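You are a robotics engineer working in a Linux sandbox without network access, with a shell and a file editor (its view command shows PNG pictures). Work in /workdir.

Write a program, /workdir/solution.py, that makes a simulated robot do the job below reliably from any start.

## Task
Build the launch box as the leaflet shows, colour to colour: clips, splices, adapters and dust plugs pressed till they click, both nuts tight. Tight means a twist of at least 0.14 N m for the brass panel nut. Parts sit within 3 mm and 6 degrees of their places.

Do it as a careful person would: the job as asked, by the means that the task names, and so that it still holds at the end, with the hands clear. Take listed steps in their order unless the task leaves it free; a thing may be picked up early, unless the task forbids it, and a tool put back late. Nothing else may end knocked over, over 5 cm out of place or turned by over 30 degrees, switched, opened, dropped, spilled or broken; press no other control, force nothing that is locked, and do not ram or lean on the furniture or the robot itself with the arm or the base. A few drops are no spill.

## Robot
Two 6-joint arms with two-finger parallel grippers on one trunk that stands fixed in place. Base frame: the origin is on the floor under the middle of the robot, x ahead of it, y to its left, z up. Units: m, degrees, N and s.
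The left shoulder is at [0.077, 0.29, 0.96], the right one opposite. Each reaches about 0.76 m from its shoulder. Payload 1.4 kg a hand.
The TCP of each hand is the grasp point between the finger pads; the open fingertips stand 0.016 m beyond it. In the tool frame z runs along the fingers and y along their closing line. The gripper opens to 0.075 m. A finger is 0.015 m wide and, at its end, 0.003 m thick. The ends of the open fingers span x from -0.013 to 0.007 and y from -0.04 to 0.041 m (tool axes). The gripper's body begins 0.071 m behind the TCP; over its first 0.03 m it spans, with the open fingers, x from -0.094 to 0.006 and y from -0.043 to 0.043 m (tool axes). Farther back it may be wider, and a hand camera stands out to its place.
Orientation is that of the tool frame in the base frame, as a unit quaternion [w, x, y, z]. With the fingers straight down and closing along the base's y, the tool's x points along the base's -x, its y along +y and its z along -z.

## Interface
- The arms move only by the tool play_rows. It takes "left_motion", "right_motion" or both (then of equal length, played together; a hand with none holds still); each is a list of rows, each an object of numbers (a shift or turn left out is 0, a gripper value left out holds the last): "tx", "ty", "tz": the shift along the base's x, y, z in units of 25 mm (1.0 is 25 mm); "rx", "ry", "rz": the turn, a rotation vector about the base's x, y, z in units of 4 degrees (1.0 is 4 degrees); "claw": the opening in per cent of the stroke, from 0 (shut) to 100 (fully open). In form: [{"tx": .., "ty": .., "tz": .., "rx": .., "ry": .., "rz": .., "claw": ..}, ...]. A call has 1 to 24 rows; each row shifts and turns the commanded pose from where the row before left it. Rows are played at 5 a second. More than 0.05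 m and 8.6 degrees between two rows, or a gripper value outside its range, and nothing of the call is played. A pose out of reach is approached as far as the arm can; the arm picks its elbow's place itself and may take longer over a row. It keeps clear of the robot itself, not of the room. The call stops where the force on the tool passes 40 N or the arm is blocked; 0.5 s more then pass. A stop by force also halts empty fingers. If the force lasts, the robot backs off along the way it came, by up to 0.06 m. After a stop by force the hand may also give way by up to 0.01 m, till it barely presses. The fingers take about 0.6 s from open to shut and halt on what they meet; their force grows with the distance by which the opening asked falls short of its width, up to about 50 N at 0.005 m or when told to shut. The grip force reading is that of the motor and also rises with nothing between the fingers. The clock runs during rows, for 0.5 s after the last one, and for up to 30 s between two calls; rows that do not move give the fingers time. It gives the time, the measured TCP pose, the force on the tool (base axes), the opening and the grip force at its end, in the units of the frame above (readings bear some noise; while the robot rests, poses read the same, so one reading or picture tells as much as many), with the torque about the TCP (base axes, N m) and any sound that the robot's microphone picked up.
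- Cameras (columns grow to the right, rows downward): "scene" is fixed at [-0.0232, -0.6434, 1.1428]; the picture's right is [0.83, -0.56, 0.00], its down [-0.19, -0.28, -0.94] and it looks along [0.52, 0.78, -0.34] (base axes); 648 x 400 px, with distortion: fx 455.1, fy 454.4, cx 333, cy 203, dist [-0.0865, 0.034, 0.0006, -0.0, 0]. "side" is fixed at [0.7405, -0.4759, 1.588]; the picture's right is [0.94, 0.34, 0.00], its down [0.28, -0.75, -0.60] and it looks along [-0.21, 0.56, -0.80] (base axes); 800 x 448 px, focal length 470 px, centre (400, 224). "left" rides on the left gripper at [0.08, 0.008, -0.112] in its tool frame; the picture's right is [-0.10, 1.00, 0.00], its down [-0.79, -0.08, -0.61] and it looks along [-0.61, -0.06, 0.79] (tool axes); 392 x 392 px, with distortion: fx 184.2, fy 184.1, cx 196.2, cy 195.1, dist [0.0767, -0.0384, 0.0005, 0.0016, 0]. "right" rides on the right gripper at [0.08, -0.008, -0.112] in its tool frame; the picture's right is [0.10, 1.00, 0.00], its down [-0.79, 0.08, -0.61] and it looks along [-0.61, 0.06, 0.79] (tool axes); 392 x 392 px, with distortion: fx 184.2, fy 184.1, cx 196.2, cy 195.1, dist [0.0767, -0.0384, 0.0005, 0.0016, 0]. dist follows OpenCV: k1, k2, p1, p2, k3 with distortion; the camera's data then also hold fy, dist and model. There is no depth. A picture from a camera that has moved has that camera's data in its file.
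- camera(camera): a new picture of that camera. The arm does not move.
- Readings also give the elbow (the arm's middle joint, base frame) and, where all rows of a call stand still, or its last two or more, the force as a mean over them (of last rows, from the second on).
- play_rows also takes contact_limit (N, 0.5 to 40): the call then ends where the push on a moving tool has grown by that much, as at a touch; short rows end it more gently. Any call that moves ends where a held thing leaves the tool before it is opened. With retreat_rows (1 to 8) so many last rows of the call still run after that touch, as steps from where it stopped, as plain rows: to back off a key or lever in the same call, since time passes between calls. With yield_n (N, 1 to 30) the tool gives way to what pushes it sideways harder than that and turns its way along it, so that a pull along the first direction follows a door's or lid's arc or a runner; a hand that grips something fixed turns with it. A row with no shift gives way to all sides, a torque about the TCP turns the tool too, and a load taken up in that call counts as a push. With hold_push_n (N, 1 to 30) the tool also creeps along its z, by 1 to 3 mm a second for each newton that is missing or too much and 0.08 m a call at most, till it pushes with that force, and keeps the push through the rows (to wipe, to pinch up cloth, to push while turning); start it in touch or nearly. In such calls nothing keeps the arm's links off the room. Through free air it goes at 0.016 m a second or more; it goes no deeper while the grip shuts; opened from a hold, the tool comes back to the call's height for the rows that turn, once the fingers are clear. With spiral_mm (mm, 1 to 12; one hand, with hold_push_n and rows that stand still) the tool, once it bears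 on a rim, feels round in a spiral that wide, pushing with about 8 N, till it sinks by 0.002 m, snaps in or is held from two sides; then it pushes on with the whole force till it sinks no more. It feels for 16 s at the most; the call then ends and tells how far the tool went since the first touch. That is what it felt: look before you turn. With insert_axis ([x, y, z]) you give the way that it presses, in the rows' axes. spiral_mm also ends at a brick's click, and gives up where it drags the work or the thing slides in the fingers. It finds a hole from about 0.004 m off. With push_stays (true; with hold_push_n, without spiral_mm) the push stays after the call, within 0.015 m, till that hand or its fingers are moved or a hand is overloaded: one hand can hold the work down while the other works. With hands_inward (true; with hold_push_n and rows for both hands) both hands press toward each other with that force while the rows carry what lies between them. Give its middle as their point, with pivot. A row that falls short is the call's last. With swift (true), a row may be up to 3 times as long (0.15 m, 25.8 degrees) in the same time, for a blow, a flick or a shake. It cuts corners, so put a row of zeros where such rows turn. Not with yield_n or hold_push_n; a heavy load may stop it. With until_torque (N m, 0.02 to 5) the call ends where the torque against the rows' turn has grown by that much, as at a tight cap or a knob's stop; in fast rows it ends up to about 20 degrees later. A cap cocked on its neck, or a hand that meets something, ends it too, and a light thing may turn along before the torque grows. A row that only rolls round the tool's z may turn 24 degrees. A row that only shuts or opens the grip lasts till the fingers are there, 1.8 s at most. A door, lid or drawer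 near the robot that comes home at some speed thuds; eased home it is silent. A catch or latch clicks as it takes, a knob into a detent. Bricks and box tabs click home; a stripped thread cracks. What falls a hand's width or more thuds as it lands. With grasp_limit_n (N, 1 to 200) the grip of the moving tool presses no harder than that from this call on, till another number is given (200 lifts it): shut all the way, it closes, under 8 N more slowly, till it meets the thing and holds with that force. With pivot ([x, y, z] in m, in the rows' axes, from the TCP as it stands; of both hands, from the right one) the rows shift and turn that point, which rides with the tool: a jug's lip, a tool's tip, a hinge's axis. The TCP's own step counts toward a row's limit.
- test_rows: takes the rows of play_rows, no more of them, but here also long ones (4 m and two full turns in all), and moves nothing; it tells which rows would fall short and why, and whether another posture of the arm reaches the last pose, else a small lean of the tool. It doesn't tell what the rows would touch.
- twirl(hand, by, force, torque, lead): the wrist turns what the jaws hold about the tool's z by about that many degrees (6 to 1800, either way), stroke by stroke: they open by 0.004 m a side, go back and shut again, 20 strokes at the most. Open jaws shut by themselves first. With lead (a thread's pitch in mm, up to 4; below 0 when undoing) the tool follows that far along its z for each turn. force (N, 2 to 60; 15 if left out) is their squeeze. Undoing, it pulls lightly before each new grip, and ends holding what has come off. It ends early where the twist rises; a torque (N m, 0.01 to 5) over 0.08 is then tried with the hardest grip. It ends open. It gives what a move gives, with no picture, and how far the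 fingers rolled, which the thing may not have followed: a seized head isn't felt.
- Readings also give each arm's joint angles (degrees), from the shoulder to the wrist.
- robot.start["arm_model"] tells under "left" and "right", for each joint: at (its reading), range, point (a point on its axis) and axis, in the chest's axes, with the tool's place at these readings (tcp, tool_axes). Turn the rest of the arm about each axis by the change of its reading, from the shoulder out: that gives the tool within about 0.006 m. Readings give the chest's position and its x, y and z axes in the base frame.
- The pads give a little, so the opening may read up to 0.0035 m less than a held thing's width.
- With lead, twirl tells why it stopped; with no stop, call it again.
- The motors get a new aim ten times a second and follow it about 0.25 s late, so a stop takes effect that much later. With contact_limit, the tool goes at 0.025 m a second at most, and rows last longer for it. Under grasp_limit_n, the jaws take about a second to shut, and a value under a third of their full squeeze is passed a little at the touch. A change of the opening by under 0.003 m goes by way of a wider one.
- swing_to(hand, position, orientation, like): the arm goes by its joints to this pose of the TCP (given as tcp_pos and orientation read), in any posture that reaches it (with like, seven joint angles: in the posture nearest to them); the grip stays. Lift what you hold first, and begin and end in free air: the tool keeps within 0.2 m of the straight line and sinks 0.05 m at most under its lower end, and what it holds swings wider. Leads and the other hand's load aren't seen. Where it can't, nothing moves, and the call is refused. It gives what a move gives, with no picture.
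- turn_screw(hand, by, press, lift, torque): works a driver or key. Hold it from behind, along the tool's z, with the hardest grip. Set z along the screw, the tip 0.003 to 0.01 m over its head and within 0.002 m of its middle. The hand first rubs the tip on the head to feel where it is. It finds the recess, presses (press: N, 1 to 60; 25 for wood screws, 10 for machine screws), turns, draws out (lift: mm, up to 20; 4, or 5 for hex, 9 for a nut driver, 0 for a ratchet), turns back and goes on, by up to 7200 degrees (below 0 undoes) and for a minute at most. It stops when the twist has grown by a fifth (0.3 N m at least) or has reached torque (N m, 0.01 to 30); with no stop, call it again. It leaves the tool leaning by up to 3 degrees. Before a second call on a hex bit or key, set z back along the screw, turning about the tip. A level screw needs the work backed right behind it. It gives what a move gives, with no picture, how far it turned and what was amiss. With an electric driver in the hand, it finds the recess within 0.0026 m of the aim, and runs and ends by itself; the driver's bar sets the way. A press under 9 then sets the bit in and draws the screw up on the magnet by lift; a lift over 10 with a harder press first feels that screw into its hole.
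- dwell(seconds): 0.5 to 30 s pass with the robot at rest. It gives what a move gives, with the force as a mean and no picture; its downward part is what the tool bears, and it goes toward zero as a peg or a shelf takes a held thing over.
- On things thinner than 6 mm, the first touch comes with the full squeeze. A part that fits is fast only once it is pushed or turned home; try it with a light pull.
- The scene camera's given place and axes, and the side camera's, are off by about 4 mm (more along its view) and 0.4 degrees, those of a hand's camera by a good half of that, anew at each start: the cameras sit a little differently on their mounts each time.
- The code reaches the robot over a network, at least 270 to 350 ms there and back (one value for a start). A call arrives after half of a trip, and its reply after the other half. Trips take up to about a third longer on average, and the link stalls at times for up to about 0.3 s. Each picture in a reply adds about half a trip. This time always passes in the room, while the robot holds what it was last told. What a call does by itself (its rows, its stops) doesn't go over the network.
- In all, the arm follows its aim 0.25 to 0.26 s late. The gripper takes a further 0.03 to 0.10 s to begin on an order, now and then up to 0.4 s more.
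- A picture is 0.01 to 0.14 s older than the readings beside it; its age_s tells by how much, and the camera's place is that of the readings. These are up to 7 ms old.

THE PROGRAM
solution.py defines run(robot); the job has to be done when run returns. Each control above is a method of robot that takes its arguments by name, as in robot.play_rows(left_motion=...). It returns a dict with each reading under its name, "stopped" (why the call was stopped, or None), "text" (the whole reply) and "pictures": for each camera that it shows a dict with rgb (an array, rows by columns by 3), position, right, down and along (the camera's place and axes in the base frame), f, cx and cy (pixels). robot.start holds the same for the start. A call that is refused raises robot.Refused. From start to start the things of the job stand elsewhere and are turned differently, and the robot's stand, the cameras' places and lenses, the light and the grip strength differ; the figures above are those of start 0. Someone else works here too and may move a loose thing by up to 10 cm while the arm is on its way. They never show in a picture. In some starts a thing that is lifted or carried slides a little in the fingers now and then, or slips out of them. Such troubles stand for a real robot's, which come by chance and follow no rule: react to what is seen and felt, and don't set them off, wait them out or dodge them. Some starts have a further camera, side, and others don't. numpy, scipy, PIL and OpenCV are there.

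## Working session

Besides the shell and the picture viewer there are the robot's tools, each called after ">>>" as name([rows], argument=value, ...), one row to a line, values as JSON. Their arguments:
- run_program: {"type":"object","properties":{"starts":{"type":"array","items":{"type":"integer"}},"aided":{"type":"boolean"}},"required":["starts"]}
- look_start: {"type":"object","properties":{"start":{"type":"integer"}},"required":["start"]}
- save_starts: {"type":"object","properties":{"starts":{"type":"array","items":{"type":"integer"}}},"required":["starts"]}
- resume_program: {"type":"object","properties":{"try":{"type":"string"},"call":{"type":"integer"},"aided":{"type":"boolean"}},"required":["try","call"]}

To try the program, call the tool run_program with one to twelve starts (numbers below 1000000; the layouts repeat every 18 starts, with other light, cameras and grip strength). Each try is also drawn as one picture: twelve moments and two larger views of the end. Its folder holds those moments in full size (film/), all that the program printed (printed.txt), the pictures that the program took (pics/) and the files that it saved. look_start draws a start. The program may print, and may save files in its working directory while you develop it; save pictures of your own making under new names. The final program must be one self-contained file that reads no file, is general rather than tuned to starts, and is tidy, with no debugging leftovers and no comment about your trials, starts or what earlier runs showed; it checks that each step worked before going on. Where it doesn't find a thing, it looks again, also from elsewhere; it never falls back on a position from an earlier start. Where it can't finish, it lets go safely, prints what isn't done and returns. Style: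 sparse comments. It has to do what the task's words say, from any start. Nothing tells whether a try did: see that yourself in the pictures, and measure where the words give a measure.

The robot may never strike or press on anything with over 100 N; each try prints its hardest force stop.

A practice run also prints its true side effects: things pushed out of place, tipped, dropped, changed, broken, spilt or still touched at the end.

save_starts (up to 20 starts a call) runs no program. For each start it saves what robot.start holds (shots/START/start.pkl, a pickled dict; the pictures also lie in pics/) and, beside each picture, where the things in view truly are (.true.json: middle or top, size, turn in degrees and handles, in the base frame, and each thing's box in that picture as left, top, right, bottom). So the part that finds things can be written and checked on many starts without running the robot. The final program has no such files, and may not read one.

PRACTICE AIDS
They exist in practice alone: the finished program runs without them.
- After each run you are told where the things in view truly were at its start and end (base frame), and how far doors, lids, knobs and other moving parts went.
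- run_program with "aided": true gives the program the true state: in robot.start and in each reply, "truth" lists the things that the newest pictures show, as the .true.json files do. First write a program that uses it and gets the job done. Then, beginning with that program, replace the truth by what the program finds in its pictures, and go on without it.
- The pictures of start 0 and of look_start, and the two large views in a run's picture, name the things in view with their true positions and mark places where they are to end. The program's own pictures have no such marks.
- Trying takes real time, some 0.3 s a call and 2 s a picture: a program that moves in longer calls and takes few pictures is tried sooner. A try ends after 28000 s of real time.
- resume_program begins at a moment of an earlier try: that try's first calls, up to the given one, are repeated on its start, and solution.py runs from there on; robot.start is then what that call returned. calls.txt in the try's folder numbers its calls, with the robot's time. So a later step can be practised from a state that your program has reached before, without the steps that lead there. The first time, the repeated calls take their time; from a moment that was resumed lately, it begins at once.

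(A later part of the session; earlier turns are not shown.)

```bash
cd /workdir; ls; wc -l src/*.py; cat src/g_job.py
```

```text
__pycache__
mk.sh
old
pics
runs
shots
solution.py
src
start0
tmp
trace.txt
   190 src/a_geom.py
   468 src/b_vision.py
   395 src/c_arm.py
   455 src/d_world.py
   388 src/e_plan.py
   685 src/g_job.py
  2581 total
# ---------------------------------------------------------------- the job

NEWTONS = dict(case=6.0, panel=2.0)
CLOSE_UP, OVERVIEW = (0.18, 0.22, 0.27, 0.32), (0.28, 0.32)
POISE = 7 * MM
TIGHT = 0.18
TRIES = 12
FINE = dict(joints=(0, 3, 4, 5), later=(1,))
UNSTEADY = np.repeat([5 * MM, rad(3)], 3)
CLICKING = ('clip', 'splice', 'adapter', 'plug')


def tolerances(shift, tilt, yaw):
    return 1 / np.r_[[shift * MM] * 3, rad([tilt, tilt, yaw])]


class Job:
    """The left arm fits all parts; the right one brings those that lie out of its reach."""

    def __init__(self, robot):
        self.rig, self.bench = Rig(), Bench()
        self.left, self.right = Arm(robot, 'left', self.rig), Arm(robot, 'right', self.rig)
        self.active, self.setbacks = None, 0
        self.todo, self.fitted = list(STEPS), {}
        self.rng = np.random.default_rng(0)

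    # ------------------------------------------------------------ moving about and looking

    def park(self, arm):
        rest = READY - FREE[0] * SIGN[arm.side] * rad(50)
        arm.sweep(route(self.bench, arm, arm.tool_at(rest, 0), STROKE), STROKE)

    def travel(self, arm, goal, opening=None):
        if self.active is not arm:
            self.park(self.left if arm is self.right else self.right)
            self.active = arm
        stops = route(self.bench, arm, goal, max(arm.width, opening or 0))
        sag = (arm.lag - arm.stiction)[:, 0]
        arm.sweep([q + sag for q in stops], opening, 0.03 if arm.load else 0.045)

    def look_at(self, arm, target, distances=CLOSE_UP, unlike=None):
        for T in viewpoints(self.bench, arm, target, distances, unlike):
            self.travel(arm, T, STROKE)
            return arm.look()
        return None

    def arms_for(self, X):
        return sorted((self.left, self.right), key=lambda a: norm(X - a.base) - 0.1 * (a is self.left and norm(X - a.base) < 0.62))

    def scan(self, arm):
        """Views that between them show the arm's side of the table twice."""
        X = CELLS[::4, ::4].reshape(-1, 3)
        X = X[(abs(X[:, 0] - 0.52) < 0.23) & (abs(X[:, 1] - 0.13) < 0.55) & (SIGN[arm.side] * (X[:, 1] - 0.04) < 0)]
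        need, near = np.full(len(X), 2), np.exp(-(norm(X[:, None] - X, axis=2) / 0.1) ** 2)
        for _ in range(14):
            gain = (need > 0) * (near @ np.maximum(need, 0))
            if gain.max() < 5:
                return
            target = X[np.argmax(gain * self.rng.uniform(0.8, 1, len(X)) / (0.5 + norm(X - arm.tool[:3, 3], axis=1)))]
            view = self.look_at(arm, target, OVERVIEW)
            need[norm(X - target, axis=1) < 0.03] = 0
            if view:
                yield view
                eye, view.hidden = view.T[:3, 3], grown(view.hand, 10)
                need -= view.shows(view.pixel(X), 12) & (norm(X - eye, axis=1) < 0.38) & self.bench.open_to(eye, X, 0.02)

    def calibrate(self, arm, count):
        views, taken = [], 0
        for _ in range(3):
            for T in calibration_poses(arm, self.bench.case.centre, max(count - taken, 2), self.rng):
                self.travel(arm, T, STROKE)
                views.append(arm.look())
                taken += self.bench.calibrate(views[-1])
            if taken >= count - 1:
                return views
        raise Trouble(f'the {arm.side} hand does not see the case well')

    def survey(self):
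        bench, views = self.bench, []
        for arm in (self.left, self.right):
            for view in self.scan(arm):
                bench.calibrate(view)
                views.append(view)
            if bench.case.local is not None:
                views += self.calibrate(arm, 7)
        if len(bench.frames) < 2:
            raise Trouble('the case or the panel is not to be seen')
        for view in views:
            view.arm.locate(view)
        for frame in bench.frames:
            frame.put(self.rig.place(frame.kind))
        bench.measure(views)
        bench.chart(views)
        for view in views:
            bench.notice(view)

    def search(self):
        """Looks over the whole table again, pausing after each view."""
        self.bench.strays = []
        for arm in sorted((self.left, self.right), key=lambda a: a is not self.active):
            for view in self.scan(arm):
                for frame in self.bench.frames[1 if self.bench.shut else 0:]:
                    self.bench.track(view, frame, least=200)
                self.bench.notice(view)
                yield view

    def locate(self, frame):
        """Takes a good look at case or panel; returns its pose as seen."""
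        tried = np.full(3, np.inf)
        for _ in itertools.chain([None], self.search(), self.search()):
            if norm(frame.centre - tried) > 0.01:
                arm, view, tried = self.arms_for(frame.centre)[0], None, frame.centre
                top = max(f.hull[:, 2].max() for f in self.bench.frames if f.spacing(frame.centre) < 0)
                for _ in range(3):
                    view = self.look_at(arm, np.r_[frame.centre[:2], top], (0.22, 0.27, 0.32), view)
                    T = view and self.bench.track(view, frame)
                    if T is not None:
                        self.bench.notice(view)
                        return T
        raise Trouble(f'the {frame.kind} is not to be seen')

    def inspect(self, part):
        """Takes two close looks at a part and its neighbours; forgets it if it is not there."""
        bench, centre = self.bench, part.centre
        for arm in self.arms_for(centre):
            first = self.look_at(arm, centre)
            second = first and self.look_at(arm, centre, unlike=first)
            if second:
                for view in (first, second):
                    bench.notice(view)
                if part in bench.parts and bench.identify(part, [first, second]):
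                    for other in bench.loose:
                        if not other.known and other.spacing(part.centre) < part.girth + 0.035:
                            bench.identify(other, [first, second])
                    return True
                break
        if part in bench.parts:
            bench.parts.remove(part)
            if second and bench.blob_of(second, part):
                bench.strays.append((part.hue, centre))
        return False

    def find(self, step):
        bench = self.bench
        if step.kind == 'panel':
            self.locate(bench.panel)
            return bench.panel
        for searches in range(3):
            for _ in self.search() if searches else [None]:
                for _ in range(8):
                    likely = [p for p in bench.loose if p.hue == step.hue and p.doubt(step.kind) < 4 + 2 * searches]
                    if not likely:
                        break
                    part = min(likely, key=lambda p: p.doubt(step.kind) + 3 * norm(p.centre - self.left.base))
                    if self.inspect(part) and part.kind == step.kind:
                        return part
            for part in bench.loose:
                part.known &= part.hue != step.hue or not searches
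        raise Trouble(f'no loose {step.kind} of that colour is to be seen')

    # ------------------------------------------------------------ picking and placing

    def line_up(self, arm, goal):
        if arm.q[2] < rad(80):
            arm.relax()
        arm.settle(goal, weight=tolerances(0.7, 1.5, 2), tolerance=1.3, tries=3, **FINE)

    def lower(self, arm, goal):
        """From poised to the goal; returns how far above it the hand has stayed."""
        self.line_up(arm, goal)
        for most in (0.03, 8 * MM, 4 * MM):
            height = arm.tool[2, 3] - goal[2, 3]
            if height < -1.5 * MM or 0.9 * MM < height < most:
                arm.dip(height - 0.2 * MM)
        return arm.tool[2, 3] - goal[2, 3]

    def land(self, arm, goal):
        """From poised to a goal at which hand or load should meet the table; tells whether it was felt."""
        self.line_up(arm, goal)
        return arm.touch_down([np.clip(arm.tool[2, 3] - goal[2, 3], 0, 0.02) + 2 * MM, 3.5 * MM])

    def poise(self, arm, goal, grip=np.eye(4)):
        """Brings the hand to where a dip ends at the goal."""
        above = arm.above(goal @ inv(grip), POISE)
        arm.glide(above)
        arm.settle(above @ grip, grip, tolerances(3, 4, 6), tries=3)

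    def sight(self, arm, thing):
        """Corrects a thing's pose by a new look, which must show it about where it was."""
        before, view = thing.T, arm.look()
        if thing.kind in SHAPE:
            hidden = not self.bench.in_plain_sight(view.T[:3, 3], thing.centre, 4 * MM)
            seen = hidden or self.bench.correct(view, thing) or view.steepness(thing.centre) < 0.22
        else:
            seen = self.bench.track(view, thing, least=60) is not None
        if not seen or apart(before, thing.T, 0.012, 15) > 1:
            self.bench.notice(view)
            raise Trouble(f'the {thing.kind} is not where it was')

    def rise(self, arm, height=0.035):
        goal = shifted(arm.tool, UP * min(height, TABLE + 0.13 - arm.tool[2, 3]))
        if goal[2, 3] - arm.tool[2, 3] > 5 * MM:
            arm.glide(goal, free_air=False)
        if goal[2, 3] - arm.tool[2, 3] > 0.012:
            arm.dip(arm.tool[2, 3] - goal[2, 3])
        arm.clear = True

    def approach(self, arm, thing, tool, opening):
        """Poises the hand over a thing, looking twice on the way; returns the tool's pose, corrected."""
        relative, tips = inv(thing.T) @ tool, apply(tool, [[0, y * opening / 2, TIP] for y in (-1, 0, 1)])
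        near = [t for t in self.bench.things if t is thing or t.spacing(tips).min() < 0.018]
        over = max(t.hull[:, 2].max() for t in near) + 0.018 - tips[1, 2]
        hover = shifted(tool, UP * over)
        self.travel(arm, hover if arm.strain(hover) < np.inf else arm.above(tool, over), opening)
        self.sight(arm, thing)
        goal = arm.within_reach(thing.T @ relative)
        if abs(gap(arm.tool, goal)[:3] @ goal[:3, 1]) > 2.5 * MM or len(near) > 1:
            arm.glide(shifted(goal, UP * over))
        self.poise(arm, goal)
        self.sight(arm, thing)
        return arm.within_reach(thing.T @ relative)

    def descend(self, arm, thing, goal, opening):
        """From poised down to the grasp; tells whether the hand has come to rest close enough to it."""
        tips = apply(goal, fingers_at(opening))[:, 2].min() - TABLE - thing.lift
        landing = thing.grounded and tips < 2.5 * MM
        if landing:
            landed = self.land(arm, shifted(goal, -UP * tips))
            stay = arm.tool[2, 3] - goal[2, 3]
        else:
            landed, stay = False, self.lower(arm, goal)
        if stay > 3.5 * MM:
            raise Trouble(f'the fingers do not get down beside the {thing.kind}')
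        if landed or landing and stay + tips < 0:
            thing.put(shifted(thing.T, UP * (stay + tips)))
            return True
        arm.settle(goal, weight=tolerances(1.5, 90, 4), tries=1, joints=(0, 5))
        arm.relax()
        miss = gap(goal, arm.tool)[:3]
        return thing.kind not in SHAPE or abs(miss @ goal[:3, 1]) < 3 * MM and abs(miss[2]) < 3 * MM

    def close_on(self, arm, thing, grasp):
        thing.failed.append(grasp.tool)
        goal, small = self.approach(arm, thing, grasp.tool, grasp.opening), thing.kind in SHAPE
        for tries_left in (2, 1, 0):
            if self.descend(arm, thing, goal, grasp.opening) or not tries_left:
                break
            self.poise(arm, goal)
        arm.grip(0, grasp_limit_n=35 if small else 200)
        least, most = grasp.width, grasp.width
        if small and not grasp.square:
            least, most = min(hold.width for hold in HOLDS[thing.kind]) * MM, thing.form.size[:2].max()
        if not max(0.5 * least, least - 6 * MM) < arm.width < most + 1.5 * MM:
            raise Trouble(f'the fingers have missed the {thing.kind}')
        thing.failed = []

    def take(self, arm, thing, grasp):
        self.close_on(arm, thing, grasp)
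        view = arm.look()
        if thing.kind in SHAPE:
            thing.put(pinched(thing, arm.tool, grasp.grip))
            if view.steepness(thing.centre) > 0.3:
                self.bench.correct(view, thing, turning=arm.width > 0.03)
        else:
            self.bench.track(view, thing, least=60, search=False)
        thing.origin, thing.local, thing.on = thing.T, inv(arm.tool) @ thing.T, arm
        thing.depth = self.depth_in_hand(view, thing)
        arm.load, arm.weight, arm.held_width = thing, NEWTONS.get(thing.kind, 0.0), arm.width
        self.rise(arm)
        self.feel(arm)

    def feel(self, arm):
        if arm.width < 0.5 * arm.held_width:
            raise Trouble(f'the {arm.load.kind} has slipped out')

    def let_go(self, arm, by):
        arm.relax()
        arm.grip(min(arm.width + by, STROKE))
        self.rise(arm)

    def release(self, arm, on=None, local=None):
        """Opens the hand and lifts it off; the load stays where it is, or in its seat on a frame."""
        thing = arm.load
        thing.local, thing.on = thing.T if on is None else local, on
        arm.load, arm.weight = None, 0.0
        self.let_go(arm, 0.008 if on else 0.012)

    def depth_in_hand(self, view, part):
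        """How far along the tool's z the view has a held part; nan if it is not made out."""
        kept = part.local
        seen = part.kind in SHAPE and self.bench.refit(view, part, rise=3, turns=[])
        depth, part.local = apply(part.local, part.form.middle)[2], kept
        return depth if seen else np.nan

    def set_down(self, arm, goal):
        bench, thing = self.bench, arm.load
        tool = goal @ inv(thing.local)
        self.travel(arm, shifted(tool, UP * 0.04))
        self.feel(arm)
        bench.notice(arm.look())
        footprint = apply(goal, outline(thing))
        if any(t.spacing(footprint).min() < 4 * MM for t in bench.loose):
            raise Trouble(f'the place for the {thing.kind} is not free')
        tool = shifted(tool, UP * (TABLE - apply(tool, np.r_[apply(thing.local, thing.form.hull), FINGER_PAIR, BODY])[:, 2].min()))
        arm.glide(arm.above(tool, POISE), free_air=not arm.weight)
        if arm.weight:
            arm.weight = 0.0
            arm.glide(tool, free_air=False)
        self.land(arm, tool)
        self.release(arm)
        thing.put(flat(*thing.T[:2, 3], yaw_of(thing.T)) if tilt_of(thing.T) < rad(25) else shifted(thing.T, -UP * thing.lift))

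    def make_way(self, thing, grasp):
        """Moves a part that lies on the thing or hinders the grasp; tells whether there was one."""
        riders = [p for p in self.bench.loose if p is not thing and p.known and p.lift > thing.lift + 4 * MM
< truncated lines 336-377 >
...ch.loose + [bench.panel] if t is not owner and not t.on
                            and place.spacing(apply(t.T, outline(t))).min() < 0.012]
                if not blocking:
                    return
                if blocking[0] is bench.panel:
                    self.locate(bench.panel)
                if blocking[0] is bench.panel or self.inspect(blocking[0]):
                    self.shift(blocking[0], aside=True)
        raise Trouble(f'no place can be cleared for the {owner.kind}')

    def slide_case(self):
        """Slides the shut case back within reach by the panel's handle."""
        bench, arm, case = self.bench, self.left, self.bench.case
        spots, costs = places(bench, case, self.rng, False)
        costs += norm(spots[:, :2] - case.T[:2, 3], axis=1) / 0.01 + abs(wrap(spots[:, 2] - yaw_of(case.T))) / rad(5)
        goal = flat(*spots[costs.argmin()])
        self.clear(Thing('place', T=goal, form=CASE), case)
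        self.locate(case)
        options = [(g.cost + arm.strain(goal @ inv(case.T) @ g.tool), g) for g in grasps(bench, arm, bench.panel, 20, True)]
        if not options:
            raise Trouble('the handle is out of reach')
        self.close_on(arm, bench.panel, min(options, key=lambda o: o[0])[1])
        grip = inv(arm.tool) @ case.T
        aim = goal @ inv(grip)
        for _ in range(6):
            arm.glide(aim, 0.005, False)
            miss = (goal - arm.tool @ grip)[:3, 3] * [1, 1, 0]
            if norm(miss) < 5 * MM:
                break
            aim = shifted(aim, miss * min(1.0, 0.015 / norm(miss)))
        case.put(flat(*(arm.tool @ grip)[:2, 3], yaw_of(arm.tool @ grip)))
        self.let_go(arm, 0.012)

    def case_at_hand(self):
        seats = apply(self.bench.case.T, [s.seat[:3, 3] for s in self.todo])
        reach = norm((seats - self.left.base)[:, :2], axis=1)
        return abs(reach - 0.395).max() < (0.085 if self.bench.shut else 0.07)

    def bring_case(self):
        bench = self.bench
        self.locate(bench.case)
        for _ in range(4):
            if self.case_at_hand():
                return
            if bench.shut:
                self.slide_case()
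            else:
                self.shift(bench.case)
            self.locate(bench.case)
        raise Trouble('the case does not get within reach')

    def prepare(self):
        """Brings the case to hand and calibrates the left arm there."""
        self.bring_case()
        for frame in self.bench.frames:
            self.rig.reset(frame.kind, frame.T)
        for view in self.calibrate(self.left, 5):
            self.bench.notice(view)

    def fetch(self, step):
        """Gets the step's part into the left hand, held so that it can go into its seat."""
        bench, arm = self.bench, self.left
        for _ in range(9):
            thing = self.find(step)
            grasp = direct(bench, arm, thing, step)
            if grasp is None:
                self.shift(thing)
            elif not self.make_way(thing, grasp):
                if thing is bench.panel:
                    self.travel(arm, shifted(bench.case.T @ step.seat @ inv(grasp.grip), UP * 0.035), STROKE)
                    self.seat_frame(bench.case)
                return self.take(arm, thing, grasp)
        raise Trouble(f'the {step.kind} does not get within reach')

    # ------------------------------------------------------------ fitting

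    def seat_frame(self, frame, view=None):
        """The pose of case or panel as the left hand sees it from where it is."""
        arm = self.left
        if arm.load is self.bench.panel:
            M, score, _ = self.bench.spot(view or arm.look(), arm.load, [3 * MM] * 3 + [rad(3)] * 3, 60, False)
            if score < 0.58:
                raise Trouble('the panel has moved in the fingers')
            arm.load.local = arm.mount() @ M
            return frame.T
        before = frame.T
        F = self.bench.track(view or arm.look(), frame, least=60)
        if F is None or apart(before, F, 0.02, 12) > 1:
            raise Trouble(f'the {frame.kind} is not where it was')
        return F

    def fit(self, step):
        """Feels for the seat with light touches, guided by the camera, and sends the part home."""
        arm, frame = self.left, getattr(self.bench, step.frame)
        thing, entry = arm.load, ENTRY[step.kind] * MM
        seat = seating(self.bench, arm, step, thing.local, arm.width)[1]
        if seat is None:
            raise Trouble(f'the seat of the {step.kind} is out of reach')
        mouth = shifted(seat, UP * entry)
        over = max(0.02, TABLE + 0.064 - (frame.T @ mouth)[2, 3])
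        self.travel(arm, shifted(frame.T @ mouth, UP * over) @ inv(thing.local))
        self.feel(arm)
        view = arm.look()
        slid = self.depth_in_hand(view, thing) - thing.depth
        if slid > 2.5 * MM:
            thing.local = shifted(thing.local, UP * slid)
        F = self.seat_frame(frame, view)
        if over > 0.025:
            arm.glide(shifted(F @ mouth, UP * over) @ inv(thing.local))
        weight = tolerances(0.35, *((1.0, 0.25) if thing.kind == 'panel' else (1.3, 15 if thing.form.lathed else 1.2)))
        touches, poised, arm.clicked = [], False, False
        for attempt in range(14):
            tried = [(T @ thing.local - mouth)[:2, 3] / MM for T in touches]
            aim = shifted(mouth, np.r_[next_offset(tried, PLAY[step.kind]), 0] * MM)
            if not poised:
                self.poise(arm, F @ aim, thing.local)
            # The first joint has much backlash, so a turn of it is checked by another look.
            for _ in range(3):
                F, before = self.seat_frame(frame), arm.q[0]
                arm.settle(F @ aim, thing.local, weight, 1.0, 4, **FINE)
                if abs(arm.q[0] - before) < rad(0.06) or arm.weight:
                    break
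            arm.dip(thing.T[2, 3] - (F @ aim)[2, 3] + (0.012 if arm.weight else 0.007), thing.local)
            view = arm.look()
            F = self.seat_frame(frame, view)
            touches.append(inv(F) @ arm.tool)
            sunk = (mouth - touches[-1] @ thing.local)[2, 3]
            self.touched(step, aim, mouth, touches, sunk)
            if self.send_home(step, F @ seat, sunk, attempt):
                return self.leave(step, seat)
            self.feel(arm)
            if step.kind == 'panel' and self.bench.sight_stud(view, rad(0.45) * (attempt % 7) * (-1) ** attempt):
                F, touches = frame.T, []
            poised = self.back_off(F @ mouth)
            if step.kind in CLICKING and self.came_along(frame, seat):
                return self.leave(step, seat)
            if attempt and sunk < -3 * MM and step.kind in CLICKING:
                raise Trouble(f'the {step.kind} has tipped in the fingers')
            if -0.01 < sunk < 2.5 * MM and not attempt and step.kind not in ('splice', 'panel'):
                ray = unit(thing.local[:3, 3] - arm.camera[:3, 3])
                thing.local = shifted(thing.local, -sunk * (0.7 * ray / ray[2] if sunk > -2.5 * MM else UP))
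        raise Trouble(f'the {step.kind} does not go in')

    def leave(self, step, seat):
        arm, thing, clicked = self.left, self.left.load, self.left.clicked
        self.release(arm, getattr(self.bench, step.frame), shifted(seat, UP * ENTRY['nut'] * MM * (step.kind == 'nut')))
        if clicked and not arm.clicked:
            thing.local, thing.on = thing.T, None
            raise Trouble(f'the {step.kind} has popped out again')
        self.fitted[step.name] = thing

    def touched(self, *a):
        pass

    def back_off(self, mouth):
        """Lifts the part off its seat; tells whether it is still poised over it."""
        arm = self.left
        for _ in range(3):
            height = arm.load.T[2, 3] - mouth[2, 3]
            if height < 3.5 * MM:
                arm.dip(height - 0.8 * POISE, arm.load.local)
        return norm(arm.correction(mouth, arm.load.local, tolerances(1, 1, 90), (), (1,))[1] / [4 * MM, 4 * MM, 1, 0.04, 0.04, 9]) < 1

    def came_along(self, frame, seat):
        """Tells whether the frame has risen with the part, which then went home unheard, and presses both down again."""
        arm, view = self.left, self.left.look()
        M, score, _ = max((self.bench.spot(view, frame, UNSTEADY, 60, False, rise * MM) for rise in (0, 7, 14)), key=lambda f: f[1])
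        if score > 0.5 and ((view.T @ M - frame.T) @ seat)[2, 3] < 4 * MM:
            return False
        arm.clicked = True
        arm.dip((arm.load.T - frame.T @ seat)[2, 3], arm.load.local)
        arm.push(15)
        arm.relax()
        return arm.clicked

    def holds_fast(self):
        """Tries the held part with a light pull."""
        arm = self.left
        arm.relax()
        before = arm.tool[2, 3]
        arm.dip(-6 * MM, arm.load.local)
        fast = arm.tool[2, 3] - before < 2.5 * MM
        if fast:
            arm.relax()
        return fast

    def send_home(self, step, seat, sunk, attempt):
        arm, thing = self.left, self.left.load

        def short():
            return thing.T[2, 3] - seat[2, 3]

        if step.kind == 'nut':
            start = shifted(arm.tool, -UP * 4 * MM)
            axis = thing.T[:3, 3]
            arm.roll(start, -STROKE_ANGLE, axis)
            if self.holds_fast():
                return True
            arm.roll(shifted(turned(start, -UP * STROKE_ANGLE, axis), UP * 0.014), STROKE_ANGLE, axis)
            return False
        if step.kind in ('spool', 'panel'):
            if sunk > 2.5 * MM:
                arm.weight = 0.0
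                arm.glide(shifted(arm.tool, -UP * short()), free_air=False)
                arm.weight = NEWTONS.get(step.kind, 0.0)
            return short() < (2 * MM if step.kind == 'panel' else 0.012)
        if sunk > 2 * MM or step.kind in ('clip', 'splice') and (attempt < 4 or sunk > MM):
            for force in (15, 25):
                if not arm.clicked and (force == 15 or short() < 0.6 * ENTRY[step.kind] * MM + MM):
                    arm.push(force)
        arm.relax()
        return arm.clicked

    def tighten(self, step):
        """Runs a started nut down in long strokes and, once it resists, proves its twist in short ones."""
        arm, nut = self.left, self.fitted[step.name]
        idle, firm = [0.085], 0

        def start_at(F, yaw):
            return hand_at((F @ nut.local)[:3, 3] + UP * 8 * MM, yaw, 0)

        def off_start(yaw):
            q = arm.solve(start_at(self.bench.case.T, yaw))
            return np.inf if q is None else abs(q[5] - STROKE_START)

        yaw = min(rad(range(0, 360, 3)), key=off_start)
        self.travel(arm, shifted(start_at(self.bench.case.T, yaw), UP * 0.025), 0.036)
        self.poise(arm, start_at(self.seat_frame(self.bench.case), yaw))
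        for _ in range(24):
            F = self.seat_frame(self.bench.case)
            start, axis = start_at(F, yaw), (F @ nut.local)[:3, 3]
            arm.settle(start, weight=tolerances(1.2, 2, 10), tries=2)
            arm.relax()
            arm.grip(0, grasp_limit_n=28 + 3 * firm)
            if arm.width < 0.016:
                self.bench.parts.remove(self.fitted.pop(step.name))
                raise Trouble('the nut has come off its stud')
            before = arm.q[5]
            reply = arm.roll(start, -rad(40) if firm else -STROKE_ANGLE, axis, until_torque=0.6 if firm else 0.28)
            angle, torque = arm.q[5] - before, reply['left_torque'][2]
            self.stroked(nut, angle, reply)
            nut.turned += angle
            nut.local = shifted(step.seat, UP * ENTRY['nut'] * MM * max(0.0, 1 - nut.turned / THREAD))
            resistance = torque - np.median(idle)
            if firm and resistance > TIGHT or firm == 5:
                return self.let_go(arm, 0.015)
            firm = firm + 1 if reply['stopped'] or resistance > 0.09 else 0
            idle += [torque] * (not firm)
            arm.relax()
            arm.grip(0.036)
            arm.roll(turned(start, -UP * angle, axis), angle, axis, pace=0.12, swift=True)
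        raise Trouble('the nut does not get tight')

    def stroked(self, *a):
        pass

    def check_panel(self):
        bench, view = self.bench, self.left.look()
        M, score, _ = bench.spot(view, bench.panel, UNSTEADY, 60, False)
        T = view.T @ M
        if score > 0.58 and apply(T, outline(bench.panel))[:, 2].max() > TABLE + (LEDGE + 4) * MM:
            bench.panel.on, bench.panel.local = None, flat(*T[:2, 3], yaw_of(T), T[2, 3])
            del self.fitted[PANEL_STEP.name]
            raise Trouble('the panel is not down on its ledges')

    # ------------------------------------------------------------ the whole

    def do(self, step):
        if self.setbacks in (3, 6):
            self.bench.chart(list(self.search()))
        if self.setbacks or not self.case_at_hand():
            self.bring_case()
        if step.name not in self.fitted:
            self.fetch(step)
            self.fit(step)
        if step.kind == 'panel':
            self.check_panel()
        if step.kind == 'nut':
            self.tighten(step)

    def recover(self):
        """Frees both hands, setting down what they hold."""
        for arm in (self.left, self.right):
            thing = arm.load
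            if thing:
                arm.grip(0)
                if arm.width < 0.5 * arm.held_width:
                    thing.local, thing.on = flat(*thing.T[:2, 3], yaw_of(thing.T)), None
                    arm.load, arm.weight = None, 0.0
                else:
                    self.rise(arm)
                    goal, grasp = thing.origin, Grasp(0, arm.tool, thing.local, arm.width + 0.012, arm.width)
                    with contextlib.suppress(Trouble):
                        goal = transfer(self.bench, self.left, [(arm, grasp)], thing, self.rng).goal
                    self.set_down(arm, goal)
            if arm.tool[2, 3] < TABLE + 0.11 and not arm.clear:
                self.let_go(arm, max(0.008, 0.02 - arm.width))

    def persist(self, action, *arguments):
        for attempt in range(TRIES):
            self.setbacks = attempt
            try:
                self.recover()
                return action(*arguments)
            except Trouble as trouble:
                if attempt == TRIES - 1:
                    print(f'Giving up: {trouble}.')
                    raise
                print(f'Trying again: {trouble}.')

    def withdraw(self):
        for arm in (self.left, self.right):
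            self.park(arm)

    def build(self):
        try:
            self.persist(self.survey)
            self.persist(self.prepare)
            while self.todo:
                self.persist(self.do, self.todo[0])
                self.todo.pop(0)
        except Trouble:
            print('Not done:', ', '.join(step.name for step in self.todo))
        with contextlib.suppress(Trouble):
            self.persist(self.withdraw)


def run(robot):
    Job(robot).build()
```

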